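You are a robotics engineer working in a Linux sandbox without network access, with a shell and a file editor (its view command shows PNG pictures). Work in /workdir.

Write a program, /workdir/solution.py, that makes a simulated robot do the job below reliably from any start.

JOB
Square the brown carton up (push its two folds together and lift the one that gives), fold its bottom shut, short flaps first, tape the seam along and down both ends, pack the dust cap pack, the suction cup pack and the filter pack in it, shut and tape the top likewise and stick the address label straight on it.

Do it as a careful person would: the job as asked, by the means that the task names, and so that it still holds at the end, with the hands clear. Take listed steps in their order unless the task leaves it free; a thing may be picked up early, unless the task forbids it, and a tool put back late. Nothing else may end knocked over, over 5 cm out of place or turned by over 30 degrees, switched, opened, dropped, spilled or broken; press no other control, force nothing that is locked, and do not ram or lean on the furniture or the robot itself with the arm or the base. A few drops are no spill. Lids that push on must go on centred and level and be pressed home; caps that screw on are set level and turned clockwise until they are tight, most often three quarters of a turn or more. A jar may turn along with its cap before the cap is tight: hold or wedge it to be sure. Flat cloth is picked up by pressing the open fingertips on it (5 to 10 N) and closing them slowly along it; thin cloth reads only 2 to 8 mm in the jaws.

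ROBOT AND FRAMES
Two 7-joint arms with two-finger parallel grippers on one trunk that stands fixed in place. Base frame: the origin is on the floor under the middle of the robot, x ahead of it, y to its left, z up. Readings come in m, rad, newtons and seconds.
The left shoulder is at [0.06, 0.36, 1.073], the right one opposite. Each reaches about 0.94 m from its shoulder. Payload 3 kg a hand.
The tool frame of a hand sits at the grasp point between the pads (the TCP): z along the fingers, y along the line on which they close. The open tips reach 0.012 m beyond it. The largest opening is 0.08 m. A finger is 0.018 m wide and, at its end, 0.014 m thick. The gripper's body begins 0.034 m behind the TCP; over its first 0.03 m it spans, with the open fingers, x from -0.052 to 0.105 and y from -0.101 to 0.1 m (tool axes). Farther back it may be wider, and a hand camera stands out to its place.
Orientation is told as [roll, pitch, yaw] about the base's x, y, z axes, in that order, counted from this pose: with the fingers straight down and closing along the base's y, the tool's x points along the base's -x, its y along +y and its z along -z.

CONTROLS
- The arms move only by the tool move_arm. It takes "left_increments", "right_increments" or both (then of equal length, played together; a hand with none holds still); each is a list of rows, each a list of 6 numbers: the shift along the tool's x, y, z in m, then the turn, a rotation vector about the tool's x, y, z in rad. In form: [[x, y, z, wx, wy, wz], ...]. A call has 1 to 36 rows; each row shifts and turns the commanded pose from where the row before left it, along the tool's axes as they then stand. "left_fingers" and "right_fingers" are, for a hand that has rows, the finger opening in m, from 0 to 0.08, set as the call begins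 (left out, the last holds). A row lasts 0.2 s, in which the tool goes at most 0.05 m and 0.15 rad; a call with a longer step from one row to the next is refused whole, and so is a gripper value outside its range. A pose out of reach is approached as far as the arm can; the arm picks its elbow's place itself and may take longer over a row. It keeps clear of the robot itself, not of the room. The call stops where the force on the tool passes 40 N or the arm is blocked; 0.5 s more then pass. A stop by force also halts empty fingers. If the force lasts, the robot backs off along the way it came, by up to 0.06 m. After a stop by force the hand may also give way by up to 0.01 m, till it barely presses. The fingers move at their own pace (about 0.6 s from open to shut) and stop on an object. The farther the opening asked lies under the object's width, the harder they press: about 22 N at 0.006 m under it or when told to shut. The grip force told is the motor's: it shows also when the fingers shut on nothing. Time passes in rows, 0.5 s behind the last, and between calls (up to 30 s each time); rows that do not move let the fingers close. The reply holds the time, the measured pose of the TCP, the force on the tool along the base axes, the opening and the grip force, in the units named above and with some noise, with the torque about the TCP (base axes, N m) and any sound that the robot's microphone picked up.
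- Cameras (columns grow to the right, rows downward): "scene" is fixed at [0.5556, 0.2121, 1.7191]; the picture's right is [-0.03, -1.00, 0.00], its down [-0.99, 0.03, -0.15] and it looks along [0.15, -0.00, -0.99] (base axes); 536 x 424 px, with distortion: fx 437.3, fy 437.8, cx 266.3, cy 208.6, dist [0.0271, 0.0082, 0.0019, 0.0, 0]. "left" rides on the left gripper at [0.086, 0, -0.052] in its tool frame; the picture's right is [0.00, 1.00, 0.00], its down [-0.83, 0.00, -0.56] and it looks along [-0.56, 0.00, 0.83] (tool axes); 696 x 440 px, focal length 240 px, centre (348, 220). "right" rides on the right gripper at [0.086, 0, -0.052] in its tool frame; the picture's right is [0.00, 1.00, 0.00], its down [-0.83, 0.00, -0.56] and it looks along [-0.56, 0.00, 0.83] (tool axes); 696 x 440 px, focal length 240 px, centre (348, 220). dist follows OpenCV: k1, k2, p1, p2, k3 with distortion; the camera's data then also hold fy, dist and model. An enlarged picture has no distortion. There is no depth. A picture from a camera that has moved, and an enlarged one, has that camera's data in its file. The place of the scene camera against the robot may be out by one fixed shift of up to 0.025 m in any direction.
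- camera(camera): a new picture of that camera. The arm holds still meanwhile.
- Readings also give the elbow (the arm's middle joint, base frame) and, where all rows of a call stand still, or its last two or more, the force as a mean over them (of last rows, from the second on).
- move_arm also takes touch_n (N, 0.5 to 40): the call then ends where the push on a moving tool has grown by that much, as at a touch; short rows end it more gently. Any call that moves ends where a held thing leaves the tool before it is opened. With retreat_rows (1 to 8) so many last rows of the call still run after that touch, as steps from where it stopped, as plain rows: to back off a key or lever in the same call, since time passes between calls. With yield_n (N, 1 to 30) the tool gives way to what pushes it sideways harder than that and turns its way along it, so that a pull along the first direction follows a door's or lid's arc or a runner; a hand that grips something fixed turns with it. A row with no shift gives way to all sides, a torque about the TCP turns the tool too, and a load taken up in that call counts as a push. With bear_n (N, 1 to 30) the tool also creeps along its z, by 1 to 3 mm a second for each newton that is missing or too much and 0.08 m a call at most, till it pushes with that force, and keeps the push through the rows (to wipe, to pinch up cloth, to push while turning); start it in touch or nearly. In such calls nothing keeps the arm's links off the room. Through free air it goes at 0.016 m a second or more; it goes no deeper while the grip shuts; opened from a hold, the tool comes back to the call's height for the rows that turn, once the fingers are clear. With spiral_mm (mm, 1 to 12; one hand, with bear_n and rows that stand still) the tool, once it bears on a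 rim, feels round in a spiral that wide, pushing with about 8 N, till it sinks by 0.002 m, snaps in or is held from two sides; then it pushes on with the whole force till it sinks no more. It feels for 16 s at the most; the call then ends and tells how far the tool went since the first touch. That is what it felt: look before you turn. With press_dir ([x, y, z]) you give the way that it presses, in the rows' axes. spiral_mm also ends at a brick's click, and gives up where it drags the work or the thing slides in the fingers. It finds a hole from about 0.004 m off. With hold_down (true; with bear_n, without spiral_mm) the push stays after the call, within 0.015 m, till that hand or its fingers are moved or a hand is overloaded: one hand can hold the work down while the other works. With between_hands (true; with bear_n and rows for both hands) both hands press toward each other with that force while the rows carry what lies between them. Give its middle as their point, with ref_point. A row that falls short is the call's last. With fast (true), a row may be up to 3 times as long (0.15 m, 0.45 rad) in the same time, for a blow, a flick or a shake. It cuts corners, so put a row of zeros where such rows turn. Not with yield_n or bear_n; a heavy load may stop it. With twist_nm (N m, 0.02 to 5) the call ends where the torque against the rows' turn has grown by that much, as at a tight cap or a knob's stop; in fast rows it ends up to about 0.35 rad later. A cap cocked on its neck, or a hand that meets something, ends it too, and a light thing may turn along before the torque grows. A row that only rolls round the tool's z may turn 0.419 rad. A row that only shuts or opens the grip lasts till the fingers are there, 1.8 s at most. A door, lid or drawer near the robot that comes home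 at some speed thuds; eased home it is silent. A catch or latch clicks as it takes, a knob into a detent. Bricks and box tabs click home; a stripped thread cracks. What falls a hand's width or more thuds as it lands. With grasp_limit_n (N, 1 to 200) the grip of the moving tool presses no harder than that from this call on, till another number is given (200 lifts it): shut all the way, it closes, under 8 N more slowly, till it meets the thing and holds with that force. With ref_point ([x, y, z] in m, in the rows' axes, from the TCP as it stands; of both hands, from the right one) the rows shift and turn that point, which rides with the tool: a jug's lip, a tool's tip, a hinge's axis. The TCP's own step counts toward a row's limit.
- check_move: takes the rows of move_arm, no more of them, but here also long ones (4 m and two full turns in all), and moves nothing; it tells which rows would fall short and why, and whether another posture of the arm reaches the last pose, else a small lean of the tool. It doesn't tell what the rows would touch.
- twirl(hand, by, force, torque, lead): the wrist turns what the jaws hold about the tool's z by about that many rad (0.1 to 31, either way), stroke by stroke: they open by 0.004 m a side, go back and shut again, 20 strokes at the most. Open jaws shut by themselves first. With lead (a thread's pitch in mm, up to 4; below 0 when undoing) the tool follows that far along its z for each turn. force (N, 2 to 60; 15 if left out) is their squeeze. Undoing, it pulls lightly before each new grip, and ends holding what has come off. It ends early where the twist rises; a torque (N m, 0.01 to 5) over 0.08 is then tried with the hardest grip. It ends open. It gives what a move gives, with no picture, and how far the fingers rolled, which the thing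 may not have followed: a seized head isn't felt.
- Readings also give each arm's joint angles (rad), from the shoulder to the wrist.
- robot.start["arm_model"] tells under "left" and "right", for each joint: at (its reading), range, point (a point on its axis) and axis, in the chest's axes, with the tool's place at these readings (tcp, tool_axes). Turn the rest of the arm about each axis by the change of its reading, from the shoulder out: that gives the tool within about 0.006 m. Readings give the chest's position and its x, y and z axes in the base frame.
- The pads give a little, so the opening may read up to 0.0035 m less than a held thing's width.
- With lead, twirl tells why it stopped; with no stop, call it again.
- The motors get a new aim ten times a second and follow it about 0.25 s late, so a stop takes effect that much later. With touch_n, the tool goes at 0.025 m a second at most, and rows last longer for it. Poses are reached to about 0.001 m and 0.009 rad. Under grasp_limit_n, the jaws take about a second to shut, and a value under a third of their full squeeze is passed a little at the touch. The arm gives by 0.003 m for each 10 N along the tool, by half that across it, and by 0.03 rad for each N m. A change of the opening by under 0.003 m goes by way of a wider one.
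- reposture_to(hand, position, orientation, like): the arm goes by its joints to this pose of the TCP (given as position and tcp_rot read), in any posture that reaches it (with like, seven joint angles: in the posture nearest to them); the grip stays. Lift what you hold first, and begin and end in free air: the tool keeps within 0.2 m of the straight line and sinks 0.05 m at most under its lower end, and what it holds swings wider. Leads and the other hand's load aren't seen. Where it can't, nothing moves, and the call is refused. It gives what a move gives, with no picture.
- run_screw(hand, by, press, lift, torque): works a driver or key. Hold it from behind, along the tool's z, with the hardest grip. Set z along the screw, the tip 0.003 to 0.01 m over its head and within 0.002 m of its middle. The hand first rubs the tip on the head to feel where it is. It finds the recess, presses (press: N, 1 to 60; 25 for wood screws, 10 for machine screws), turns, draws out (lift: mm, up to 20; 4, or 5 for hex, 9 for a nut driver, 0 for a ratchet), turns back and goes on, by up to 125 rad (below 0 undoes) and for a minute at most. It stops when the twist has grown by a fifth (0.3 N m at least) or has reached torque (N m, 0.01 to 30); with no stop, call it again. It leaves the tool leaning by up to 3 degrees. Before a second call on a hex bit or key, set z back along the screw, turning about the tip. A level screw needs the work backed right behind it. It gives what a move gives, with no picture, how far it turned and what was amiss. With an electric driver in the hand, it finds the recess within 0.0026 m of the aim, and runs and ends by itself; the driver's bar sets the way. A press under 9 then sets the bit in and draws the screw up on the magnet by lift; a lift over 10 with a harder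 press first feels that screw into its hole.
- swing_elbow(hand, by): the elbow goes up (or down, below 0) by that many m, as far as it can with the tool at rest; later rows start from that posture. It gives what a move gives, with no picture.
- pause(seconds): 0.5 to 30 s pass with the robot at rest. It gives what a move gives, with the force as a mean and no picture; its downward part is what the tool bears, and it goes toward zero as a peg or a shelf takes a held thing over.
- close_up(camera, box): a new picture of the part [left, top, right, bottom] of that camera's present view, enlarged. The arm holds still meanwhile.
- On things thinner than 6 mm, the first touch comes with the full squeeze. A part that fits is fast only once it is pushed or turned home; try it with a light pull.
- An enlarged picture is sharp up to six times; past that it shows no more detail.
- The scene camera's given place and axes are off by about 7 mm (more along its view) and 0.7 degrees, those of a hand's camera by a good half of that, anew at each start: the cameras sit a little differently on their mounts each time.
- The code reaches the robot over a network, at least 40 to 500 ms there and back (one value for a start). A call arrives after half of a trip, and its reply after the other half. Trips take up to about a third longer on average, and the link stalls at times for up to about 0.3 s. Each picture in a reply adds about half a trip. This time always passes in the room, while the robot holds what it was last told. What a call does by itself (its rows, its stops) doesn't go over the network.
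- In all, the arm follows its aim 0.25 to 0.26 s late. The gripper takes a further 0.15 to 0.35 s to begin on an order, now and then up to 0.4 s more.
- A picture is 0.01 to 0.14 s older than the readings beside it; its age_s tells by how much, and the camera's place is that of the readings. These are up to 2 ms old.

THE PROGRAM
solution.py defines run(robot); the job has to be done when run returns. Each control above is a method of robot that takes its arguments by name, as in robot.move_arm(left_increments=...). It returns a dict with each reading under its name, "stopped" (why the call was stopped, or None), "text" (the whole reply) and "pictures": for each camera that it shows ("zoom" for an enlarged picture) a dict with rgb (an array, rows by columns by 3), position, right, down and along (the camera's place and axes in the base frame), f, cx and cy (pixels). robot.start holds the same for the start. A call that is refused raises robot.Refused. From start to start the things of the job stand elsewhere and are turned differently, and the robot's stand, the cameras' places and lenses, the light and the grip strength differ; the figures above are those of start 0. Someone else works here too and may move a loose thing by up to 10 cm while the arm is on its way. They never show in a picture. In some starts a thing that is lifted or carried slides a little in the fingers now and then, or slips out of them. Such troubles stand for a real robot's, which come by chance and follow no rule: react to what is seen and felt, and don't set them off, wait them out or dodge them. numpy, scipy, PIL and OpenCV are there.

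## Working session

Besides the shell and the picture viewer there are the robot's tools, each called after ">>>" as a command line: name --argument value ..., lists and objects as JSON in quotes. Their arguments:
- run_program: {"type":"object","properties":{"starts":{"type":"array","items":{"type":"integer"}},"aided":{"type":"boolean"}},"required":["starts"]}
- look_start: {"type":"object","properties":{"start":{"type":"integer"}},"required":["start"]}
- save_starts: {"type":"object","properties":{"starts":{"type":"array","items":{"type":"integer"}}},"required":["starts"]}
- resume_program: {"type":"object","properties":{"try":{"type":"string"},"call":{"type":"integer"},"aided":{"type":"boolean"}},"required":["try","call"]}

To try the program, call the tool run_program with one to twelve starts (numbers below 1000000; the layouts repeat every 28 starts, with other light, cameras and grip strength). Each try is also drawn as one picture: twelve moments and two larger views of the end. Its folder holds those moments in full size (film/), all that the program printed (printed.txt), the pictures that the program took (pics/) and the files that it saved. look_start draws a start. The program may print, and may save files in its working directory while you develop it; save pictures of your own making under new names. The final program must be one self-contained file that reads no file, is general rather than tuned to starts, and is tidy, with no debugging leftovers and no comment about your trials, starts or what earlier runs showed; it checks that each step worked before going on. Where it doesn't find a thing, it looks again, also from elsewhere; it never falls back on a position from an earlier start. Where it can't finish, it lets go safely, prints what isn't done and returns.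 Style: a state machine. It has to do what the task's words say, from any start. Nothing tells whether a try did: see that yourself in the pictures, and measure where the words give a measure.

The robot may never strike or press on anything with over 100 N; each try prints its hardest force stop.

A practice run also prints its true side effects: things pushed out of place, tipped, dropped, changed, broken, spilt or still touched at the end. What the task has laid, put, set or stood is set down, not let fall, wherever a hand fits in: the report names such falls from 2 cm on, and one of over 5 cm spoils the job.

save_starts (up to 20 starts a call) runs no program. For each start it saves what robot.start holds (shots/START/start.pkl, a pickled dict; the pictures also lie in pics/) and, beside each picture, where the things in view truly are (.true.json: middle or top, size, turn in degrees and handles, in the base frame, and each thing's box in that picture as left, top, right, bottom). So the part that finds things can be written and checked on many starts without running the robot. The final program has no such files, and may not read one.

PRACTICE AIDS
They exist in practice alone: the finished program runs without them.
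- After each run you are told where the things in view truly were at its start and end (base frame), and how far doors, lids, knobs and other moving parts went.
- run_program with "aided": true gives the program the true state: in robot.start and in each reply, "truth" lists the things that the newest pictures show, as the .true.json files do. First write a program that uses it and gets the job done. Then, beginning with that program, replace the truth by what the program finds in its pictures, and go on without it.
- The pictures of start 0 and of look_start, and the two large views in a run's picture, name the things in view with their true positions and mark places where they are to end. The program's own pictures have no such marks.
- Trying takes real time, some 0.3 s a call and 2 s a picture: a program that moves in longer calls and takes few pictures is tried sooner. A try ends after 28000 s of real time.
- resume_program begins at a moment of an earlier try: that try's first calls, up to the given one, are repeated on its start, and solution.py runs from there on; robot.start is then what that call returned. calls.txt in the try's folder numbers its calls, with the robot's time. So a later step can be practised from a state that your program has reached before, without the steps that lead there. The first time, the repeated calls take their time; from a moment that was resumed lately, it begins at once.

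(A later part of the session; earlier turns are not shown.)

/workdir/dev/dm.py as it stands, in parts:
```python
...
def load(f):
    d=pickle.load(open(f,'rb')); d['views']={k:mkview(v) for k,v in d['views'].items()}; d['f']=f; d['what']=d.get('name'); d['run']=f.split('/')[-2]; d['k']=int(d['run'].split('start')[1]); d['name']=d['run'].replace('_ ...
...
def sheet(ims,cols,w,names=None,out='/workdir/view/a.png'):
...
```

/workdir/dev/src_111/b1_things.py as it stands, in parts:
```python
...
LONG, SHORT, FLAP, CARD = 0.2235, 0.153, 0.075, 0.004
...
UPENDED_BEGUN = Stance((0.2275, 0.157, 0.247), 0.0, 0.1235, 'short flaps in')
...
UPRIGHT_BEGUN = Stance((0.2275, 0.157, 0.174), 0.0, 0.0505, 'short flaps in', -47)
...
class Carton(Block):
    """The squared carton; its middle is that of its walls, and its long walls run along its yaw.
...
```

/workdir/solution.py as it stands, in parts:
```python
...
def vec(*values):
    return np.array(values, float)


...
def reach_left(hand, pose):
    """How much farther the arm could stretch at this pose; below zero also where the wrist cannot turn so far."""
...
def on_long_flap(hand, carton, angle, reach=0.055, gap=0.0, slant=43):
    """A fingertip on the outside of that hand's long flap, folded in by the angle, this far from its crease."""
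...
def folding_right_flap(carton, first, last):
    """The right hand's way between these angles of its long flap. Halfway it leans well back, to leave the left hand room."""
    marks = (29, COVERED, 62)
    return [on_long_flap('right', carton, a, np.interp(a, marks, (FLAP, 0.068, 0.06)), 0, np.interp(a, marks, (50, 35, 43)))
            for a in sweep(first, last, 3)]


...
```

```bash
cd /workdir; cat src/d0_packs.py; cat runs/111_start201/printed.txt; tail -60 runs/111_start201/calls.txt | cut -c1-260; ls runs/111_start201
```

```text
# ---------------------------------------------------------------- handling the packs

def pose_cost(hand, pose, opening, obstacles):
    """Zero for a pose with room and reach to spare; None if the hand cannot take it."""
    reach = min(reach_left(hand, pose), reach_left(hand, (pose[0] + 0.05 * Z, pose[1])))
    if reach < 0.005:
        return None
    points = hand_points(pose, opening)
    room = min([points[:, 2].min() - TABLE] + [block.distance(points) for block in obstacles])
    return None if room < 0.005 else 150 * max(0, 0.013 - room) + 30 * max(0, 0.02 - reach)


def ranked(choices, cost_of):
    """The choices whose cost is not None, cheapest first."""
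    rated = [(cost_of(choice), choice) for choice in choices]
    return [choice for cost, choice in sorted((r for r in rated if r[0] is not None), key=lambda r: r[0])]


class Grasp:
    """A grasp of a pack across its width, from above: pitched about the closing line, rolled about the pack's length."""

    def __init__(self, hand, flip, pitch=0, roll=0, slide=0.0):
        self.hand, self.flip, self.pitch, self.roll, self.slide = hand, flip, pitch, roll, slide
        self.effort = abs(pitch) / 30 + abs(roll) / 15 + abs(slide) / 0.04

    def opening(self, pack):
        return min(0.08, pack.size[1] + 0.018 + 0.0005 * abs(self.roll))

    def holding(self, pack):
        """The tool's pose once the pack, at this place, lies true between the pads."""
        yaw, depth = pack.yaw + self.flip, 0.002 + 0.0003 * abs(self.roll) + 0.0001 * abs(self.pitch)
        p = pack.at(up=pack.size[2] / 2 - depth) - self.slide * heading(yaw)
        return p, rot(heading(yaw + 90), self.pitch) @ down(yaw)

    def aimed(self, pack):
        p, R = self.holding(pack)
        return p, rot(pack.along, self.roll) @ R

    def cost(self, pack, obstacles, setting_down=False):
        cost = pose_cost(self.hand, self.holding(pack) if setting_down else self.aimed(pack), self.opening(pack), obstacles)
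        return None if cost is None else cost + self.effort


PLAIN_GRASPS = [Grasp(hand, flip) for hand in HANDS for flip in (0, 180)]
ALL_GRASPS = [Grasp(hand, flip, pitch, roll, slide) for hand in HANDS for flip in (0, 180)
              for pitch in (0, -12, 12, -24, 24) for roll in (0, -10, 10) for slide in (0, -0.02, 0.02)]

# Where a pack goes in the carton: the grasp's slide, the hand's place along the carton, and its roll toward the far end.
Place = namedtuple('Place', 'slide along roll')
FAR_END, STACK = Place(0.015, 0.043, 36), Place(0.0, -0.002, 0)


def shapes(name):
    """The pack's size when it lies flat, on its side and on its end."""
    length, width, height = PACKS[name]
    return (length, width, height), (length, height, width), (width, height, length)


class Packing(Sticking):

    def __init__(self, robot):
        super().__init__(robot)
        self.packs, self.packed, self.carried = {}, {}, None
        self.flat = self.carton = self.gun = self.label = None

    def spot_pack(self, name, views, area, sizes):
        """The pack in these views and how clearly it shows; the gun and the standing carton have like colours."""
        views = [view.near(view.open > 0, 0) for view in views]
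        for view in views:
            for block in [self.gun] + ([self.carton.hull] if self.carton else []):
                view.hide(corners(block))
        pack, contrast, density = pack_in(views, name, area, sizes)
        return pack, min(contrast, 2 * density)

    def search_pack(self, name, sizes, seen=()):
        area = (self.table.near - 0.02, self.table.right - 0.05, self.table.near + 0.42, self.table.left)
        return self.search(name, lambda views: self.spot_pack(name, views, area, sizes), 0.17, seen=seen)

    def find_pack(self, name, hand, pose):
        """Looks for the pack with that hand, which ends at this pose."""
        def come():
            self.withdraw(*[other for other in HANDS if other != hand])
            self.travel({hand: pose}, fingers=0.08)

        come()
        before = self.packs[name]
        area = np.r_[before.middle[:2] - 0.13, before.middle[:2] + 0.13].clip(self.table.right - 0.05)
        pack, clearness = self.spot_pack(name, [self.view(hand)], area, [before.size])
        if clearness < 0.27:
            pack = self.search_pack(name, shapes(name))
            come()
        return Block(pack.middle, wrap(pack.yaw, before.yaw, 180), pack.size)

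    def fixtures(self):
        return [self.label, Block(self.label.at(0.026), self.label.yaw, FEEDER), self.gun]

    def obstacles(self, but=None):
        others = [pack for name, pack in self.packs.items() if name != but]
        return others + self.fixtures() + [self.carton.hull if self.carton else self.flat]

    def in_the_way(self, pack):
        """Whether the pack lies where the carton and the hands will work, or out of reach behind that."""
        zones = [Block(self.spot + vec(0.02, 0.16, 0), 0, (0.3, 0.77, 0.04)), Block(self.spot + vec(0.3, 0.26, 0), 0, (0.3, 0.6, 0.04))]
        return min(zone.gap_to(pack) for zone in zones) < 0.003

    def free(self, pack, obstacles, room):
        outline = pack.outline()
        return (outline[:, 0].min() > self.table.near - 0.003 and self.table.right - 0.003 < outline[:, 1].min()
                and outline[:, 1].max() < self.table.left and min(block.gap_to(pack) for block in obstacles) > room)

    def next_pack(self):
        """The tallest of the packs that lie flat, else any other."""
        return max(self.packs, key=lambda name: (self.lies_flat(name), PACKS[name][2]))

    def lies_flat(self, name):
        return self.packs[name].size[2] == PACKS[name][2]

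    def place_for(self, name):
        """The first pack goes to the far end, the other two on top of each other in the middle."""
        return FAR_END if not self.packed and name == self.next_pack() else STACK

    def packing_grasp(self, name, pack):
        grasps = [Grasp('left', flip, slide=self.place_for(name).slide) for flip in (0, 180)]
        return next(iter(ranked(grasps, lambda grasp: grasp.cost(pack, self.obstacles(name)))), None)

    def plan_move(self, name, parking):
        """A grasp of the pack and a place to set it down: out of the way if parking, else fit for the packing grasp."""
        pack, obstacles = self.packs[name], self.obstacles(name)
        grasps = ranked(ALL_GRASPS, lambda grasp: grasp.cost(pack, obstacles))[:20]

        def slot_cost(slot):
            if not self.free(slot, obstacles, 0.025) or parking and self.in_the_way(slot):
                return None
            grasp = self.packing_grasp(name, slot)
            if grasp is None:
                return 3 + slot.middle[0] if parking else None
            return grasp.cost(slot, obstacles) + slot.middle[0] + 0.5 * np.linalg.norm(slot.middle - self.spot)

        rows = np.r_[self.table.right + np.arange(0.025, 0.2, 0.015), self.spot[1] + np.arange(0.58, 0.75, 0.04)]
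        slots = ranked([Block((x, y), yaw, pack.size) for x in self.table.near + np.arange(0.05, 0.32, 0.02) for y in rows
                        for yaw in (0, 90, 180, 270)] if grasps else [], slot_cost)
        options = []
        for grasp in grasps:
            for slot in slots:
                cost = grasp.cost(slot, obstacles, True)
                if cost is not None and cost < grasp.effort + 0.3:
                    options.append((grasp.cost(pack, obstacles) + slot_cost(slot), grasp, slot))
                    break
        return min(options, key=lambda option: option[0])[1:] if options else None

    def plan_slide(self, name):
        """A fingertip pose on the pack, and a short slide after which the pack is easy to grasp."""
        pack, obstacles = self.packs[name], self.obstacles(name)

        def fingertip(hand, yaw, lean, nearer):
            point = pack.at(up=pack.size[2] / 2 + 0.0002 * abs(lean)) - nearer * X
            return hand, placed(point, TIP, rot(heading(yaw + 90), lean) @ down(yaw))

        def touch_cost(touch, shift=0 * Z):
            hand, (p, R) = touch
            cost = pose_cost(hand, (p + shift, R), 0.01, obstacles)
            return None if cost is None else cost + 1 + R[2, 2]

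        touches = [touch for nearer in (0, 0.014) for touch in ranked(
            [fingertip(hand, yaw, lean, nearer) for hand in HANDS for yaw in range(0, 360, 20) for lean in range(-40, 41, 10)], touch_cost)]
        room = min(0.005, min(block.gap_to(pack) for block in obstacles) - 0.001)
        for length in (0.03, 0.05, 0.08, 0.11, 0.15):
            for angle in sorted(range(0, 360, 15), key=cos):
                shift = length * heading(angle)
                way = [Block(pack.middle + share * shift, pack.yaw, pack.size) for share in sweep(0, 1, 0.01 / length)]
                if all(self.free(place, obstacles, room) for place in way) and any(
                        (grasp.cost(way[-1], obstacles) or 0) < 0.1 and grasp.cost(way[-1], obstacles) is not None for grasp in PLAIN_GRASPS):
                    for touch in touches:
                        if None not in (touch_cost(touch, shift / 2), touch_cost(touch, shift)):
                            return *touch, shift
        return None

    def hover(self, name, hand, pose):
        """Looks at the pack from above the pose; tells whether it still lies where it was seen before."""
        before = self.packs[name]
        pack = self.packs[name] = self.find_pack(name, hand, (pose[0] + 0.14 * Z, pose[1]))
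        return apart(pack, before) < 0.008 and abs(pack.yaw - before.yaw) < 8 and (pack.size == before.size).all()

    def lift(self, name, grasp):
        pack, hand = self.packs[name], grasp.hand
        p, R = grasp.aimed(pack)
        self.go(hand, (p + 0.045 * Z, R), fingers=grasp.opening(pack))
        self.carried = name, grasp
        require(not self.go(hand, (p, R), step=0.005, touch_n=8), 'something is in the way of the fingers')
        self.grip(hand, 0.0, 6)
        self.shift(hand, 0.07 * Z, step=0.015)
        require(self.holds_pack(), f'the {name} is not in the hand')

    def holds_pack(self):
        name, grasp = self.carried
        return abs(self.gap(grasp.hand) - self.packs[name].size[1]) < 0.008 and self.reply[grasp.hand + '_grip_force'] > 8

    def set_down(self, place):
        (name, grasp), height = self.carried, ABOVE_ALL if self.carton else TABLE + 0.17
        hand, (p, R) = grasp.hand, grasp.holding(place)
        self.go(hand, self.over_table(hand, *self.pose(hand), height), self.over_table(hand, p, R, height),
                (p + 0.07 * Z, R), (p + 0.02 * Z, R))
        self.go(hand, (p - 0.008 * Z, R), step=0.002, touch_n=3)
        require(self.holds_pack(), f'the {name} is not in the hand')
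        self.grip(hand, min(0.08, self.gap(hand) + 0.016), 4)
        self.packs[name], self.carried = place, None
        self.shift(hand, 0.05 * Z, step=0.02)

    def move_pack(self, name, parking):
        """Sets the pack down in a better place; tells whether there was a way to try."""
        plan = self.plan_move(name, parking)
        if plan and self.hover(name, plan[0].hand, plan[0].aimed(self.packs[name])):
            self.lift(name, plan[0])
            self.set_down(plan[1])
        return bool(plan)

    def slide_pack(self, name):
        """Draws the pack out of a tight place with a fingertip; tells whether there was a way to try."""
        plan, before = self.plan_slide(name), self.packs[name]
        if plan and self.hover(name, *plan[:2]):
            hand, (p, R), shift = plan
            pack = self.packs[name]
            self.go(hand, (p + pack.middle - before.middle + 0.015 * Z, R), fingers=0.01)
            self.shift(hand, -0.025 * Z, step=0.002, touch_n=2)
            self.shift(hand, 0 * Z, hold=3, bear_n=5, press=-Z)
            self.shift(hand, shift, step=0.006, bear_n=5, press=-Z)
            self.shift(hand, 0.04 * Z, step=0.01)
            self.packs[name] = Block(pack.middle + shift, pack.yaw, pack.size)
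        return bool(plan)

    def improve(self, names, parking):
        """One step toward a better place for one of these packs; failing that, a neighbour makes way.

        Tells whether there was a step to try."""
        neighbours = [other for other in self.packs if other not in names
                      and any(self.packs[other].gap_to(self.packs[name]) < 0.08 for name in names)]
        return any(any(self.move_pack(name, parking) for name in group) or any(map(self.slide_pack, group))
                   for group in (names, neighbours))
fold_short: a pose was out of reach
fold_short: a pose was out of reach
fold_short: a pose was out of reach
fold_short: a pose was out of reach
fold_short: a pose was out of reach
Not done: shut and tape the bottom, pack the three packs, shut and tape the top, stick the label on
211 461.0 s move_arm
212 464.0 s move_arm
213 466.2 s move_arm
214 467.3 s reposture_to
215 471.4 s move_arm
216 472.2 s reposture_to
217 476.9 s move_arm
218 477.0 s camera
219 477.3 s camera
220 482.2 s move_arm
221 488.1 s move_arm
222 494.7 s pause
223 497.1 s move_arm
224 498.4 s move_arm
225 500.5 s move_arm
226 500.6 s camera
227 500.7 s camera
228 504.7 s move_arm
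229 506.0 s reposture_to
230 507.4 s move_arm
231 508.3 s move_arm
232 509.5 s move_arm
233 510.4 s swing_elbow
234 511.3 s swing_elbow
235 512.5 s swing_elbow
236 513.6 s swing_elbow
237 514.5 s move_arm
238 515.4 s move_arm
239 518.4 s move_arm
240 520.7 s move_arm
241 521.6 s reposture_to
242 525.6 s move_arm
243 526.5 s reposture_to
244 531.1 s move_arm
245 531.2 s camera
246 531.4 s camera
247 535.9 s move_arm
248 541.7 s move_arm
249 548.3 s pause
250 550.8 s move_arm
251 552.0 s move_arm
252 554.1 s move_arm
253 554.2 s camera
254 554.4 s camera
255 558.5 s move_arm
256 559.6 s reposture_to
257 560.9 s move_arm
258 561.6 s move_arm
259 562.5 s move_arm
260 563.4 s swing_elbow
261 564.3 s swing_elbow
262 565.2 s swing_elbow
263 566.1 s swing_elbow
264 566.9 s move_arm
265 567.8 s move_arm
266 570.8 s move_arm
267 573.1 s move_arm
268 573.9 s reposture_to
269 578.7 s move_arm
270 580.5 s reposture_to
calls.txt
film
film.png
pics
printed.txt
solution.py
```

```bash
cd /workdir; cat src/b1_things.py; cat > /tmp/r.py <<'E'
import sys; sys.path.insert(0,'/workdir')
from solution import *
for mid,yaw in (((0.686,0.158),33),((0.675,0.15),32),((0.625,0.19),32),((0.64,0.205),36),((0.665,0.14),32),((0.665,0.13),32)):
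  for st in (UPENDED_BEGUN, UPRIGHT_BEGUN):
    c=Carton(vec(*mid,0),yaw,st)
    print(mid,yaw,[round(reach_left('right',p),4) for p in (on_long_flap('right',c,0,0.11,0.025),on_long_flap('right',c,0,FLAP,0.02,50),on_long_flap('right',c,0,FLAP,-0.005,50),on_long_flap('right',c,29,FLAP,0,50))], round(min(reach_left('right',p) for p in folding_right_flap(c,29,90)),4))
E
python3 /tmp/r.py; ls runs/111_start201/film runs/111_start201/pics | head -80
```

```text
# ---------------------------------------------------------------- the things

LONG, SHORT, FLAP, CARD = 0.2235, 0.153, 0.075, 0.004
SHORT_CREASE, LONG_CREASE = 0.0445, 0.0485
FLAT = (0.37, 0.246, 0.011)
PACKS = {'dust cap pack': (0.085, 0.052, 0.04), 'suction cup pack': (0.08, 0.05, 0.036), 'filter pack': (0.09, 0.048, 0.032)}
GUN = (0.307, 0.125, 0.058)
LABEL, FEEDER = (0.114, 0.076, 0.075), (0.118, 0.12, 0.075)

# How the squared carton can stand: the size of its hull, the middle of its walls (along from the hull's, above the table),
# how its top looks, and by how many degrees its left long flap is folded in while that is open.
Stance = namedtuple('Stance', 'size offset height top left_flap', defaults=[0])
TUBE = Stance((0.247, 0.157, 0.2275), 0.0, 0.1135, 'wall')
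UPENDED = Stance((0.2275, 0.157, 0.247), 0.0, 0.1235, 'open')
UPENDED_BEGUN = Stance((0.2275, 0.157, 0.247), 0.0, 0.1235, 'short flaps in')
UPENDED_SHUT = Stance((0.2275, 0.157, 0.174), 0.0, 0.1235, 'shut')
UPENDED_TAPED = Stance((0.2275, 0.157, 0.174), 0.0, 0.1235, 'taped')
UPENDED_AJAR = Stance((0.2275, 0.157, 0.174), 0.0, 0.1235, 'ajar')
ON_END = Stance((0.174, 0.157, 0.2275), 0.0365, 0.1135, 'wall')
UPRIGHT = Stance((0.2275, 0.157, 0.174), 0.0, 0.0505, 'open')
UPRIGHT_WIDE = Stance((0.2275, 0.157, 0.174), 0.0, 0.0505, 'left flap out', -47)
UPRIGHT_BEGUN = Stance((0.2275, 0.157, 0.174), 0.0, 0.0505, 'short flaps in', -47)
UPRIGHT_SHUT = Stance((0.2275, 0.157, 0.101), 0.0, 0.0505, 'shut')
UPRIGHT_TAPED = Stance((0.2275, 0.157, 0.101), 0.0, 0.0505, 'taped')
UPRIGHT_AJAR = Stance((0.2275, 0.157, 0.101), 0.0, 0.0505, 'ajar')


class Carton(Block):
    """The squared carton; its middle is that of its walls, and its long walls run along its yaw.

    Its skew is how many degrees its corners are off square."""

    def __init__(self, middle, yaw, stance, skew=0.0):
        super().__init__(middle, yaw, stance.size)
        self.stance, self.skew = stance, skew
        self.hull = Block(self.at(-stance.offset), yaw, stance.size)
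        self.middle = level(middle, TABLE + stance.height)

    def as_in(self, stance):
        return Carton(self.middle, self.yaw, stance)


# How the tape gun can lie: rolled about its length, pitched nose up, and the height of its middle.
Lie = namedtuple('Lie', 'roll pitch height')
REEL, REEL_RADIUS, NOSE = (0.0345, 0.009), 0.0533, GUN[0] / 2


def on_reel(pitch):
    return Lie(-90, pitch, REEL_RADIUS - REEL[0] * sin(pitch) + REEL[1] * cos(pitch))


ON_PLATE, UPTURNED, ON_ROLLER, ON_REEL = Lie(0, 0, 0.029), Lie(180, 1.5, 0.03), Lie(90, 6.5, 0.047), on_reel(21.5)
ON_EDGE = ON_ROLLER, ON_REEL, on_reel(42), on_reel(-47)
LIES = ON_PLATE, UPTURNED, *ON_EDGE


def lying(points, lie):
    """Points of the gun, told as it lies on its side plate, when it lies like this."""
    return (np.array(points) - ON_PLATE.height * Z) @ (rot(Y, -lie.pitch) @ rot(X, lie.roll)).T + lie.height * Z


class Gun(Block):

    def __init__(self, middle, yaw, lie=ON_PLATE):
        super().__init__(middle, yaw, GUN)
        self.lie = lie

    def handle(self, along, up=0.0):
        return level(self.middle, TABLE + 0.004 + up) + self.axes @ lying((along, -0.019, ON_PLATE.height), self.lie)


Table = namedtuple('Table', 'near right left')
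TABLE_LENGTH = 1.2


class Hold:
    """How far a held thing has slid and turned from where it was meant to lie in the tool frame."""

    def __init__(self, slide=(0.0, 0.0, 0.0), turn=0.0):
        self.slide, self.angle, self.turn = vec(*slide), turn, rot(Y, turn)

    def point(self, local):
        return self.slide + self.turn @ local

    def placed(self, point, local, R):
        return placed(point, self.point(local), R @ self.turn.T)


def corners(block):
    return block.middle + np.array([(a, b, c) for a in (-1, 1) for b in (-1, 1) for c in (-1, 1)]) * block.size / 2 @ block.axes.T
(0.686, 0.158) 33 [-0.0094, -0.0114, -0.0077, -0.0033] -0.0003
(0.686, 0.158) 33 [-0.0043, -0.008, -0.0043, -0.0009] 0.0013
(0.675, 0.15) 32 [0.008, 0.0057, 0.0091, 0.013] 0.0161
(0.675, 0.15) 32 [0.0131, 0.0092, 0.0125, 0.0154] 0.0177
(0.625, 0.19) 32 [0.0375, 0.0336, 0.0351, 0.0365] 0.04
(0.625, 0.19) 32 [0.0425, 0.0369, 0.0383, 0.0386] 0.0397
(0.64, 0.205) 36 [0.0004, -0.0023, 0.0008, 0.0043] 0.0074
(0.64, 0.205) 36 [0.0054, 0.0011, 0.0041, 0.0065] 0.0089
(0.665, 0.14) 32 [0.0208, 0.0188, 0.0223, 0.0265] 0.0296
(0.665, 0.14) 32 [0.0261, 0.0223, 0.0258, 0.0289] 0.0311
(0.665, 0.13) 32 [0.0243, 0.0225, 0.0264, 0.031] 0.034
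(0.665, 0.13) 32 [0.0297, 0.0262, 0.03, 0.0335] 0.0356
runs/111_start201/film:
00_0s.png
01_26s.png
02_55s.png
03_78s.png
04_104s.png
05_132s.png
06_175s.png
07_242s.png
08_303s.png
09_378s.png
10_471s.png
11_581s.png

runs/111_start201/pics:
000_left.json
000_left.png
000_right.json
000_right.png
000_scene.json
000_scene.png
002_left.json
002_left.png
003_right.json
003_right.png
006_left.json
006_left.png
008_right.json
008_right.png
010_left.json
010_left.png
011_right.json
011_right.png
014_left.json
014_left.png
015_right.json
015_right.png
019_left.json
019_left.png
034_left.json
034_left.png
043_left.json
043_left.png
047_left.json
047_left.png
056_left.json
056_left.png
060_left.json
060_left.png
064_left.json
064_left.png
079_right.json
079_right.png
093_left.json
093_left.png
138_left.json
138_left.png
139_right.json
139_right.png
152_left.json
152_left.png
153_right.json
153_right.png
170_left.json
170_left.png
171_right.json
171_right.png
179_left.json
179_left.png
180_right.json
180_right.png
200_left.json
200_left.png
201_right.json
201_right.png
209_left.json
209_left.png
210_right.json
210_right.png
230_left.json
```

View /workdir/runs/111_start201/film.png

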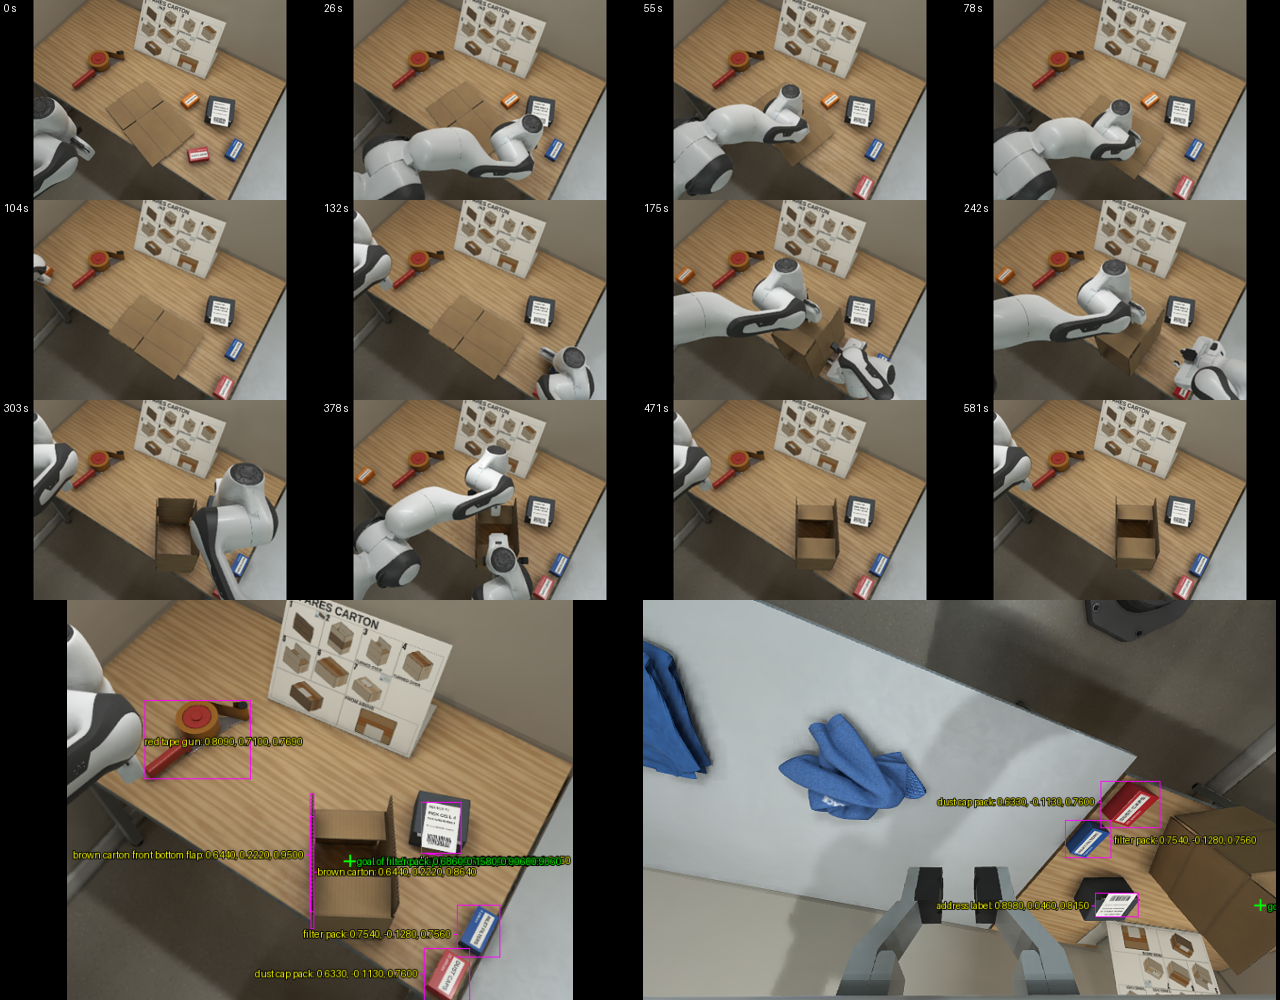

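```bash
cd /workdir; cat src/b4_sight.py; cat dev/dm.py; sed -n 125,185p runs/111_start201/calls.txt | tr '\n' ';'
```

```text
# ---------------------------------------------------------------- looking

# Places (x, y, z, yaw) from which the hands see the whole table.
OVERVIEWS = ({'left': (0.6, 0.47, 1.08, 0), 'right': (0.6, 0.03, 1.08, 0)},
             {'left': (0.72, 0.33, 1.08, -80), 'right': (0.66, -0.16, 1.08, 60)},
             {'left': (0.62, 0.68, 1.1, -20), 'right': (0.66, 0.05, 1.1, 165)})
NEAR = (0.11, 0.11, 30)
FINGER = ((-0.002, 0.014), (0.017, 0.014), (-0.002, -0.008), (0.04, -0.034), (0.01, -0.034))


def side_axes(hand, across, toward, slant):
    """A hand at its side of the carton, pointing along `toward` and inward, its camera outside."""
    outward = SIDE[hand] * across
    return axes(toward * sin(slant) - outward * cos(slant), outward)


def apart(one, other):
    return np.linalg.norm((one.middle - other.middle)[:2])


class Sight(Arms):

    def __init__(self, robot):
        super().__init__(robot)
        self.mount = {hand: np.zeros(4) for hand in HANDS}
        self.wood = {hand: np.zeros(3, np.float32) for hand in HANDS}
        self.table = None

    def view(self, hand, hide_fingers=True):
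        """A new picture from that hand, with colours told against the table's and the hands left out."""
        picture = self.call('camera', camera=hand)['pictures'][hand]
        p, R = self.pose(hand)
        view = View(picture['rgb'], vec(*picture['position']) + R @ self.mount[hand][:3],
                    np.column_stack([picture[key] for key in ('right', 'down', 'along')]) @ rot(Z, self.mount[hand][3]),
                    picture['f'], vec(picture['cx'], picture['cy']))
        view.colour -= self.wood[hand]
        for side in (-1, 1) if hide_fingers else ():
            view.hide(p + np.array([(x, side * (self.gap(hand) / 2 + y), z) for x in (-0.013, 0.013) for y, z in FINGER]) @ R.T)
        other = HANDS[hand == 'left']
        for part in np.split(hand_points(self.pose(other), self.gap(other)), [len(BODY)]):
            view.hide(part)
        return view

    def overview(self, places, hands=HANDS):
        self.travel({hand: (vec(*places[hand][:3]), down(places[hand][3])) for hand in hands}, fingers=0.08)
        return [self.view(hand) for hand in hands]

    def calibrate(self, hand):
        """Measures how that hand's camera sits on it."""
        self.mount[hand] = np.zeros(4)
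        for places in OVERVIEWS:
            self.travel({hand: (vec(*places[hand][:3]), down(places[hand][3]))}, fingers=0.08)
            error = mount_error(self.view(hand, False), self.pose(hand))
            if error is not None:
                self.mount[hand] = error
                return
        raise Trouble(f'the {hand} camera does not show its fingers')

    def search(self, what, fit, least, hands=HANDS, seen=()):
        """Tries the views at hand, then looks over the table from one side after another, until the fit is good."""
        fits = []
        for places in (None,) * bool(seen) + OVERVIEWS:
            fits.append(fit(self.overview(places, hands) if places else seen))
            if fits[-1][1] > least:
                break
        found, contrast = max(fits, key=lambda result: result[1])
        require(contrast > 0.7 * least, f'the {what} is not to be seen')
        return found

    def track(self, what, guess, look, fit, least, hands=HANDS):
        """Looks at a thing from near; follows it if it has been moved, and searches for it if it is gone.

        A faint fit will do where it confirms what was seen before."""
        for _ in range(4):
            found, contrast = fit(look(guess), guess, NEAR)
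            confirmed = apart(found, guess) < 0.012 and abs(found.yaw - guess.yaw) < 5
            if contrast < least * (0.6 if confirmed else 1):
                found = self.search(what, lambda views: fit(views, guess, (0.17, 0.22, 50)), 0.7 * least, hands)
            elif apart(found, guess) < 0.04 and abs(found.yaw - guess.yaw) < 15:
                return found
            guess = found
        raise Trouble(f'the {what} is not to be seen clearly')

    def find_table(self, views):
        def fit(views):
            return locate(views, TABLE_EDGES, (0.55, -0.18, 0), (0.15, 0.15, 0), (0.01, 0.01, 1), 0.003)

        near, right, _ = self.search('table', fit, 0.12, seen=views)
        self.table = Table(near, right, right + TABLE_LENGTH)
        points = grid((near + 0.18, right + 0.5, TABLE), (0.15, 0.45, 0), (0.01, 0.01, 1))
        for hand, view in zip(HANDS, views):
            pixels = view.pixels(points)
            wood = np.median(sample(view.colour, pixels)[sample(view.open, pixels) > 0.99], axis=0) * np.float32([0, 1, 1])
            self.wood[hand] += wood
            view.colour -= wood

    def find_flat(self, guess):
        def look(flat):
            self.travel({'left': (level(flat.middle - 0.1 * X, 1.02), down())}, fingers=0.08)
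            return [self.view('left')]

        return self.track('flat carton', guess, look, flat_in, 0.2)

    def look_at(self, carton, hands=HANDS):
        self.travel({hand: (level(carton.hull.at(0, SIDE[hand] * 0.12), TABLE + carton.size[2] + 0.16),
                            side_axes(hand, carton.across, -Z, 90)) for hand in hands}, fingers=0.08)
        return [self.view(hand) for hand in hands]

    def find_carton(self, guess, hands=HANDS, stances=()):
        """The carton, in the stance of the guess or in whichever of these fits best."""
        def fit(views, near, spans):
            fits = [carton_in(views, near.as_in(stance), spans) for stance in stances or [guess.stance]]
            return max(fits, key=lambda found: found[1])

        return self.track('carton', guess, lambda carton: self.look_at(carton, hands), fit, 0.17, hands)

    def missing_tape(self, carton):
        """The name of a face on which the tape does not show all along, if there is one."""
        top = carton.at(up=LONG_CREASE + CARD / 2)
        views = self.look_at(carton)
        if not all(tape_shows(views, top + along * carton.along, carton.across) for along in np.linspace(-0.1, 0.1, 9)):
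            return 'seam'
        self.withdraw('right')
        for name, way in (('near end', -1), ('far end', 1)):
            self.travel({'left': (level(carton.at(way * 0.13), top[2] + 0.06), down(carton.yaw - 90 - way * 90))})
            views = [self.view('left')]
            if not all(tape_shows(views, top + way * (LONG + CARD) / 2 * carton.along - depth * Z, carton.across) for depth in (0.015, 0.035)):
                return name
        return None
from dv import *
import json, warnings; warnings.simplefilter('ignore')
def mkview(d): return View(d['rgb'],d['position'],d['axes'],d['focal'],d['centre'])
def picview(p): return View(p['rgb'],vec(*p['position']),np.column_stack([p[k] for k in('right','down','along')]),p['f'],vec(p['cx'],p['cy']))
def load(f):
    d=pickle.load(open(f,'rb')); d['views']={k:mkview(v) for k,v in d['views'].items()}; d['f']=f; d['what']=d.get('name'); d['run']=f.split('/')[-2]; d['k']=int(d['run'].split('start')[1]); d['name']=d['run'].replace('_start','s')+'/'+f.split('/')[-1][1:4]; return d
def dumps(tag,pat='0[7-9]*'): return [load(f) for f in sorted(glob.glob('/workdir/runs/%s/d???_%s.pkl'%(pat,tag)))]
def sheet(ims,cols,w,names=None,out='/workdir/view/a.png'):
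    L=[]
    for i,im in enumerate(ims):
        im=np.ascontiguousarray(np.clip(im,0,255).astype(np.uint8)); 
        if im.ndim==2: im=np.dstack([im]*3)
        im=cv2.resize(im,(w,int(im.shape[0]*w/im.shape[1])),interpolation=cv2.INTER_AREA)
        if names: cv2.putText(im,names[i],(4,14),0,0.45,(255,255,0),1)
        L.append(im)
    rows=[]
    for i in range(0,len(L),cols):
        r=L[i:i+cols]; h=max(x.shape[0] for x in r)
        rows.append(np.hstack([np.pad(x,((0,h-x.shape[0]),(0,0),(0,0))) for x in r]+[np.zeros((h,w,3),np.uint8)]*(cols-len(r))))
    cv2.imwrite(out,np.vstack(rows)[:,:,::-1])
def draw(v,E,im=None,col=(0,255,0),gamma=1):
    im=(255*(v.rgb/255.)**gamma).astype(np.uint8) if im is None else im
    for e in E:
        s=v.position-e[0]
        if max(e[3]@s,e[4]@s)>0: cv2.line(im,*[tuple(np.clip(v.pixels(q)*16,-1e5,1e5).round().astype(int).tolist()) for q in e[:2]],col,1,cv2.LINE_AA,4)
    return im
def shots(ks=range(36)):
    for k in ks:
        st=pickle.load(open('/workdir/shots/%d/start.pkl'%k,'rb')); T={}
        for c in ('scene','left','right'):
            j=json.load(open('/workdir/shots/%d/pics/000_%s.true.json'%(k,c)))
            for t in (j if isinstance(j,list) else j.get('things',j.get('truth'))): T[t['name']]=t
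        poses={h:(vec(*st[h+'_position']),Rotation.from_euler('xyz',st[h+'_tcp_rot']).as_matrix()@FINGERS_DOWN) for h in HANDS}
        yield dict(name='sh%d'%k,truth=T,poses=poses,views={h:picview(st['pictures'][h]) for h in HANDS},start=st,k=k)
CAL=pickle.load(open('/workdir/dev/cal.pkl','rb'))
def cal(d,key,h=None):
    h=h or key; v=d['views'][key]
    if d['run']>'080': return v
    e=CAL[d['k'],h]; R=v.axes@CAMERA_AXES.T
    return View(v.rgb,v.position+R@(e[:3]-BIAS),v.axes@rot(Z,e[3]),v.focal,v.centre)
BIAS=vec(0,0,0)
class Tr(Stub):
    def __init__(s,d): s.truth=d['truth']; s.packs={}
def ortho(v,b,z,ha,hb,res=.0005):
    A,B=np.meshgrid(np.arange(-ha,ha,res),np.arange(hb,-hb,-res))
    return sample(v.rgb.astype(np.float32),v.pixels(level(b.middle,z)+A[...,None]*b.along+B[...,None]*b.across))
def ticks(im,ha,hb,res=.0005,step=.02):
    im=np.ascontiguousarray(np.clip(im,0,255).astype(np.uint8))
    for a in np.arange(-.2,.21,step):
        x,y=int(round((a+ha)/res)),int(round((hb-a)/res))
        cv2.putText(im,'%d'%round(a*1000),(x-8,10),0,.3,(0,0,255),1); cv2.putText(im,'%d'%round(a*1000),(0,y+3),0,.3,(0,0,255),1)
        for b in np.arange(-.2,.21,step): cv2.circle(im,(x,int(round((hb-b)/res))),1,(0,255,0),-1)
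    return im
def prep(d,key,h=None,wood=vec(0,.26,.4)):
    h=h or key; v=cal(d,key,h); v.colour=v.colour-wood.astype(np.float32); p,R=d['poses'][h]; g=d['gaps'][h]
    for s in (-1,1): v.hide(p+np.array([(x,s*(g/2+y),z) for x in (-.013,.013) for y,z in ((-.002,.014),(.017,.014),(-.002,-.008),(.04,-.034),(.01,-.034))])@R.T)
    o=[x for x in HANDS if x!=h][0]; P=hand_points(d['poses'][o],d['gaps'][o])
    for part in (P[:len(BODY)],P[len(BODY):]):
        part=part[(part-v.position)@v.axes[:,2]>.03]
        if len(part)>2: v.hide(part)
    return v
def stance(d):
    g=d['guess'].stance
    if isinstance(g,Stance): return g
    n=int(d['name'][-3:]); L=[s for s in (TUBE,UPENDED,UPENDED_SHUT,ON_END,UPRIGHT,UPRIGHT_SHUT) if s[:3]==g]
    return UPRIGHT_WIDE if L[0] is UPRIGHT and n>250 else L[0]

def vw(run,n):
    f=glob.glob('/workdir/runs/%s/v%03d.pkl'%(run.replace('s','_start'),n))[0]; d=pickle.load(open(f,'rb'))
    v=View(cv2.imdecode(d['jpg'],1),d['position'],d['axes'],d['focal'],d['centre']); v.colour-=d['wood']; v.open=np.unpackbits(d['open']).reshape(440,696).astype(np.float32); v.d=d; v.name='%s/%d'%(run,n); return v
def vws(pat,where):
    out=[]
    for f in sorted(glob.glob('/workdir/runs/%s/log.txt'%pat)):
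        for l in open(f):
            w=l.split()
            if len(w)>2 and w[2]=='camera' and re.search(where,w[1]): out.append(vw(f.split('/')[-2].replace('_start','s'),int(w[0][1:])))
    return out
125 283.4 s move_arm;126 287.4 s move_arm;127 289.8 s move_arm;128 291.6 s move_arm;129 293.4 s move_arm;130 294.9 s move_arm;131 296.2 s move_arm;132 299.1 s move_arm;133 302.6 s move_arm;134 306.6 s reposture_to;135 308.9 s reposture_to;136 310.8 s move_arm;137 310.9 s camera;138 311.1 s camera;139 315.3 s move_arm;140 321.1 s move_arm;141 327.7 s pause;142 330.1 s move_arm;143 331.5 s move_arm;144 333.7 s move_arm;145 333.8 s camera;146 333.9 s camera;147 338.1 s move_arm;148 340.1 s reposture_to;149 341.4 s move_arm;150 342.2 s move_arm;151 343.0 s move_arm;152 343.9 s swing_elbow;153 344.8 s swing_elbow;154 345.8 s swing_elbow;155 346.7 s swing_elbow;156 347.5 s move_arm;157 348.3 s move_arm;158 351.3 s move_arm;159 354.3 s move_arm;160 355.9 s reposture_to;161 360.6 s move_arm;162 362.4 s reposture_to;163 367.1 s move_arm;164 367.2 s camera;165 367.3 s camera;166 372.2 s move_arm;167 378.1 s move_arm;168 384.7 s pause;169 387.1 s move_arm;170 388.4 s move_arm;171 390.5 s move_arm;172 390.6 s camera;173 390.8 s camera;174 394.8 s move_arm;175 396.1 s reposture_to;176 398.1 s move_arm;177 398.9 s move_arm;178 400.6 s move_arm;179 401.5 s swing_elbow;180 402.4 s swing_elbow;181 403.3 s swing_elbow;182 404.4 s swing_elbow;183 405.2 s move_arm;184 406.3 s move_arm;185 409.3 s move_arm;
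```

```bash
cd /workdir; cat runs/111_start204/printed.txt; cat runs/111_start207/printed.txt; cat runs/111_start204/calls.txt | tr '\n' ';' | cut -c1-4000; ls runs/111_start204/pics | grep png | tr '\n' ' '
```

```text
pack: stopped in row 5 (left hand): the held thing left the tool; the commanded pose is now the measured one
pack: stopped in row 5 (left hand): the held thing left the tool; the commanded pose is now the measured one
recovering: the dust cap pack is not to be seen
recovering: the dust cap pack is not to be seen
recovering: the dust cap pack is not to be seen
recovering: the dust cap pack is not to be seen
recovering: the dust cap pack is not to be seen
recovering: the dust cap pack is not to be seen
Not done: pack the three packs, shut and tape the top, stick the label on
pack: the dust cap pack is not in the hand
fetch_gun: the tape gun has slipped in the fingers
fetch_gun: the tape gun has slipped in the fingers
fetch_gun: the tape gun has slipped in the fingers
fetch_gun: the tape gun has slipped in the fingers
1 2.4 s move_arm;2 2.7 s camera;3 3.1 s camera;4 4.6 s move_arm;5 4.9 s camera;6 6.5 s move_arm;7 6.8 s camera;8 8.4 s move_arm;9 8.7 s camera;10 9.1 s camera;11 15.7 s move_arm;12 15.9 s camera;13 16.3 s camera;14 22.1 s move_arm;15 28.1 s move_arm;16 28.4 s camera;17 30.3 s move_arm;18 32.8 s move_arm;19 35.2 s move_arm;20 37.0 s move_arm;21 42.9 s move_arm;22 46.0 s move_arm;23 47.9 s move_arm;24 49.4 s move_arm;25 51.3 s move_arm;26 57.9 s move_arm;27 58.2 s camera;28 60.1 s move_arm;29 62.6 s move_arm;30 65.0 s move_arm;31 66.9 s move_arm;32 73.2 s move_arm;33 76.1 s move_arm;34 78.1 s move_arm;35 79.5 s move_arm;36 80.9 s move_arm;37 86.0 s move_arm;38 86.3 s camera;39 89.1 s move_arm;40 91.6 s move_arm;41 93.6 s move_arm;42 99.1 s move_arm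;43 100.5 s move_arm;44 103.7 s move_arm;45 103.9 s camera;46 105.7 s move_arm;47 106.0 s camera;48 107.8 s move_arm;49 109.2 s move_arm;50 109.5 s camera;51 112.3 s move_arm;52 114.7 s move_arm;53 116.7 s move_arm;54 120.7 s move_arm;55 122.1 s move_arm;56 125.2 s move_arm;57 125.4 s camera;58 127.3 s move_arm;59 128.6 s move_arm;60 128.9 s camera;61 131.7 s move_arm;62 134.2 s move_arm;63 136.2 s move_arm;64 140.1 s move_arm;65 141.5 s move_arm;66 144.6 s move_arm;67 144.9 s camera;68 146.7 s move_arm;69 148.1 s move_arm;70 148.4 s camera;71 151.2 s move_arm;72 153.6 s move_arm;73 155.6 s move_arm;74 157.9 s move_arm;75 159.5 s move_arm;76 162.6 s move_arm;77 162.8 s camera;78 164.7 s move_arm;79 166.0 s move_arm;80 166.3 s camera;81 168.4 s move_arm;82 172.0 s move_arm;83 172.3 s camera;84 174.2 s move_arm;85 176.7 s move_arm;86 179.1 s move_arm;87 180.9 s move_arm;88 184.0 s move_arm;89 187.2 s move_arm;90 189.2 s move_arm;91 190.5 s move_arm;92 191.9 s move_arm;93 196.2 s move_arm;94 196.5 s camera;95 202.0 s move_arm;96 205.1 s move_arm;97 206.1 s move_arm;98 209.8 s move_arm;99 210.8 s move_arm;100 213.4 s move_arm;101 214.7 s move_arm;102 216.1 s move_arm;103 217.5 s move_arm;104 218.9 s move_arm;105 220.2 s move_arm;106 221.6 s move_arm;107 223.0 s move_arm;108 224.3 s move_arm;109 225.7 s move_arm;110 227.3 s move_arm;111 228.8 s move_arm;112 230.4 s move_arm;113 232.0 s move_arm;114 233.6 s move_arm;115 234.9 s move_arm;116 236.9 s move_arm;117 238.8 s move_arm;118 244.8 s move_arm;119 247.6 s move_arm;120 250.3 s move_arm;121 253.1 s move_arm;122 255.5 s move_arm;123 258.9 s move_arm;124 289.6 s pause;125 291.8 s move_arm;126 295.0 s move_arm;127 299.1 s move_arm;128 302.3 s move_arm;129 303.5 s move_arm;130 307.9 s move_arm;131 308.1 s camera;132 308.6 s camera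;133 314.2 s move_arm;134 316.0 s move_arm;135 319.0 s move_arm;136 324.5 s move_arm;137 326.9 s move_arm;138 328.9 s move_arm;139 330.8 s move_arm;140 332.8 s move_arm;141 334.4 s move_arm;142 335.7 s move_arm;143 339.3 s move_arm;144 339.5 s camera;145 339.9 s camera;146 344.3 s move_arm;147 346.2 s move_arm;148 349.2 s move_arm;149 353.4 s move_arm;150 356.0 s move_arm;151 357.8 s move_arm;152 359.8 s move_arm;153 361.7 s move_arm;154 363.3 s move_arm;155 364.7 s move_arm;156 367.6 s move_arm;157 371.2 s move_arm;158 375.4 s reposture_to;159 378.0 s reposture_to;160 380.1 s move_arm;161 380.4 s camera;162 380.8 s camera;163 386.1 s move_arm;164 392.1 s move_arm;165 398.9 s pause;166 401.6 s move_arm;167 402.9 s move_arm;168 405.2 s move_arm;169 405.5 s camera;170 405.9 s camera;171 410.3 s move_arm;172 411.7 s reposture_to;173 413.2 s move_arm;174 415.4 s move_arm;175 418.5 s move_arm;176 421.1 s move_arm;177 423.1 s move_arm;178 425.2 s move_arm;179 427.4 s move_arm;180 429.4 s move_arm;181 432.0 s move_arm;182 434.9 s move_arm;183 438.5 s move_arm;184 439.6 s move_arm;185 441.8 s move_arm;186 448.0 s move_arm;187 450.1 s move_arm;188 453.5 s move_arm;189 456.1 s move_arm;190 458.0 s move_arm;191 460.3 s move_arm;192 461.9 s move_arm;193 464.4 s move_arm;194 464.7 s camera;195 469.5 s move_arm;196 470.8 s reposture_to;197 471.1 s camera;198 474.1 s move_arm;199 475.7 s move_arm;200 478.2 s move_arm;201 481.2 s mo
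000_left.png 000_right.png 000_scene.png 002_left.png 003_right.png 005_left.png 008_right.png 010_left.png 011_right.png 014_left.png 015_right.png 020_left.png 035_left.png 050_left.png 059_left.png 062_left.png 065_left.png 074_left.png 078_left.png 087_left.png 090_left.png 099_left.png 102_left.png 106_left.png 119_left.png 163_left.png 164_right.png 177_left.png 178_right.png 196_left.png 197_right.png 205_left.png 206_right.png 233_left.png 236_left.png 247_left.png 257_left.png 295_left.png 302_left.png 303_right.png 305_left.png 306_right.png 309_left.png 311_left.png 314_left.png 315_right.png 326_left.png 327_right.png 339_left.png 340_right.png 353_left.png 354_right.png 366_left.png 367_right.png 382_left.png 383_right.png 390_left.png 401_left.png 404_left.png 405_right.png 407_left.png 408_right.png 411_left.png 422_left.png 424_left.png 425_right.png 428_left.png 429_right.png 431_left.png 432_right.png 438_left.png 440_left.png 441_right.png 443_left.png 444_right.png 446_left.png 447_right.png 454_left.png 456_left.png 457_right.png 459_left.png 460_right.png 462_left.png 463_right.png 469_left.png 471_left.png 472_right.png 474_left.png 475_right.png 478_left.png 479_right.png 485_left.png 487_left.png 488_right.png 490_left.png 491_right.png 493_left.png 494_right.png 500_left.png 502_left.png 503_right.png 506_left.png 507_right.png 509_left.png 510_right.png 
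```

View /workdir/runs/111_start204/film.png

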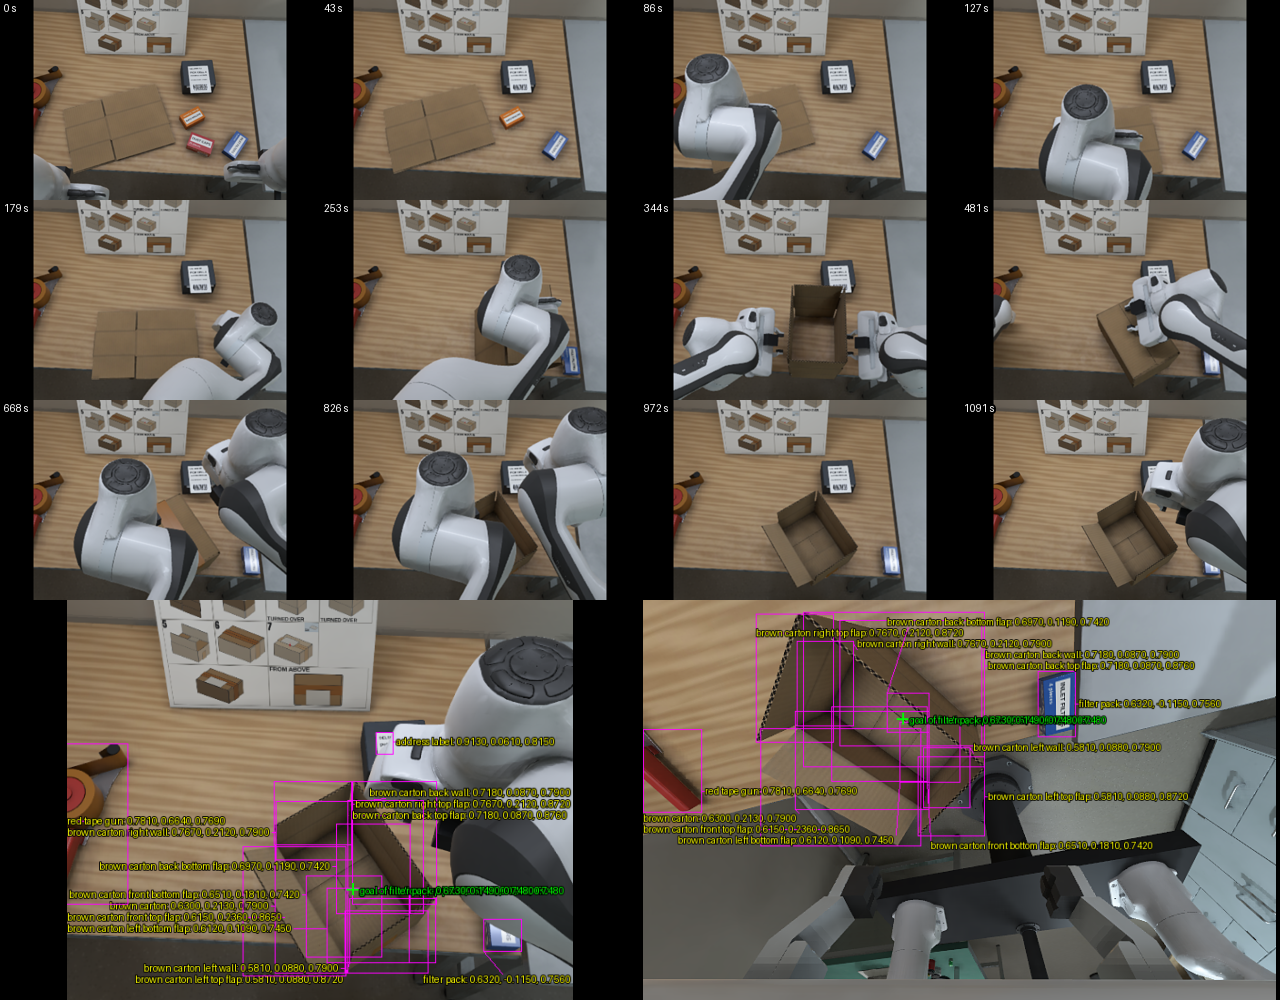

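```bash
cd /workdir; cat > /tmp/s.py <<'E'
import sys; sys.path.insert(0,'/workdir/dev')
from dm import *
N='382_left 390_left 401_left 404_left 407_left 411_left 422_left 424_left 431_left'.split()
for n in N:
    j=json.load(open(f'/workdir/runs/111_start204/pics/{n}.json')); print(n,np.round(j['position'],3),np.round(j.get('along'),2))
sheet([cv2.imread(f'/workdir/runs/111_start204/pics/{n}.png')[:,:,::-1] for n in N],3,520,N)
E
python3 /tmp/s.py; sed -n 300,360p runs/111_start204/calls.txt | tr '\n' ';'
```

```text
382_left [0.563 0.322 1.126] [ 0.31 -0.47 -0.83]
390_left [0.529 0.808 0.97 ] [ 0.57  0.   -0.82]
401_left [0.558 0.32  1.122] [ 0.32 -0.46 -0.83]
404_left [0.514 0.472 1.131] [ 0.57 -0.01 -0.82]
407_left [0.56  0.32  1.126] [ 0.32 -0.46 -0.83]
411_left [0.512 0.809 0.967] [ 0.56 -0.02 -0.83]
422_left [0.558 0.32  1.123] [ 0.31 -0.46 -0.83]
424_left [0.513 0.469 1.132] [ 0.57 -0.   -0.82]
431_left [0.538 0.71  1.15 ] [ 0.53 -0.19 -0.82]
300 748.2 s move_arm;301 750.4 s move_arm;302 752.0 s move_arm;303 753.4 s move_arm;304 757.4 s move_arm;305 757.7 s camera;306 758.1 s camera;307 762.0 s move_arm;308 764.0 s move_arm;309 767.0 s move_arm;310 771.2 s move_arm;311 773.8 s move_arm;312 775.8 s move_arm;313 777.7 s move_arm;314 779.3 s move_arm;315 780.8 s move_arm;316 784.0 s move_arm;317 784.2 s camera;318 784.6 s camera;319 790.4 s move_arm;320 793.0 s move_arm;321 795.0 s move_arm;322 799.5 s move_arm;323 805.3 s pause;324 807.6 s move_arm;325 809.4 s move_arm;326 811.8 s move_arm;327 816.5 s move_arm;328 819.3 s move_arm;329 823.1 s reposture_to;330 824.6 s reposture_to;331 825.9 s move_arm;332 826.2 s camera;333 826.6 s camera;334 832.1 s move_arm;335 833.3 s move_arm;336 837.6 s reposture_to;337 839.0 s reposture_to;338 840.4 s move_arm;339 845.7 s move_arm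;340 846.0 s camera;341 848.0 s move_arm;342 850.5 s move_arm;343 852.9 s move_arm;344 855.3 s move_arm;345 857.9 s move_arm;346 859.0 s move_arm;347 860.5 s reposture_to;348 863.5 s move_arm;349 864.5 s reposture_to;350 868.4 s move_arm;351 868.7 s camera;352 872.8 s move_arm;353 873.1 s camera;354 873.5 s camera;355 879.4 s move_arm;356 879.7 s camera;357 880.1 s camera;358 884.8 s move_arm;359 889.4 s move_arm;360 889.7 s camera;
```

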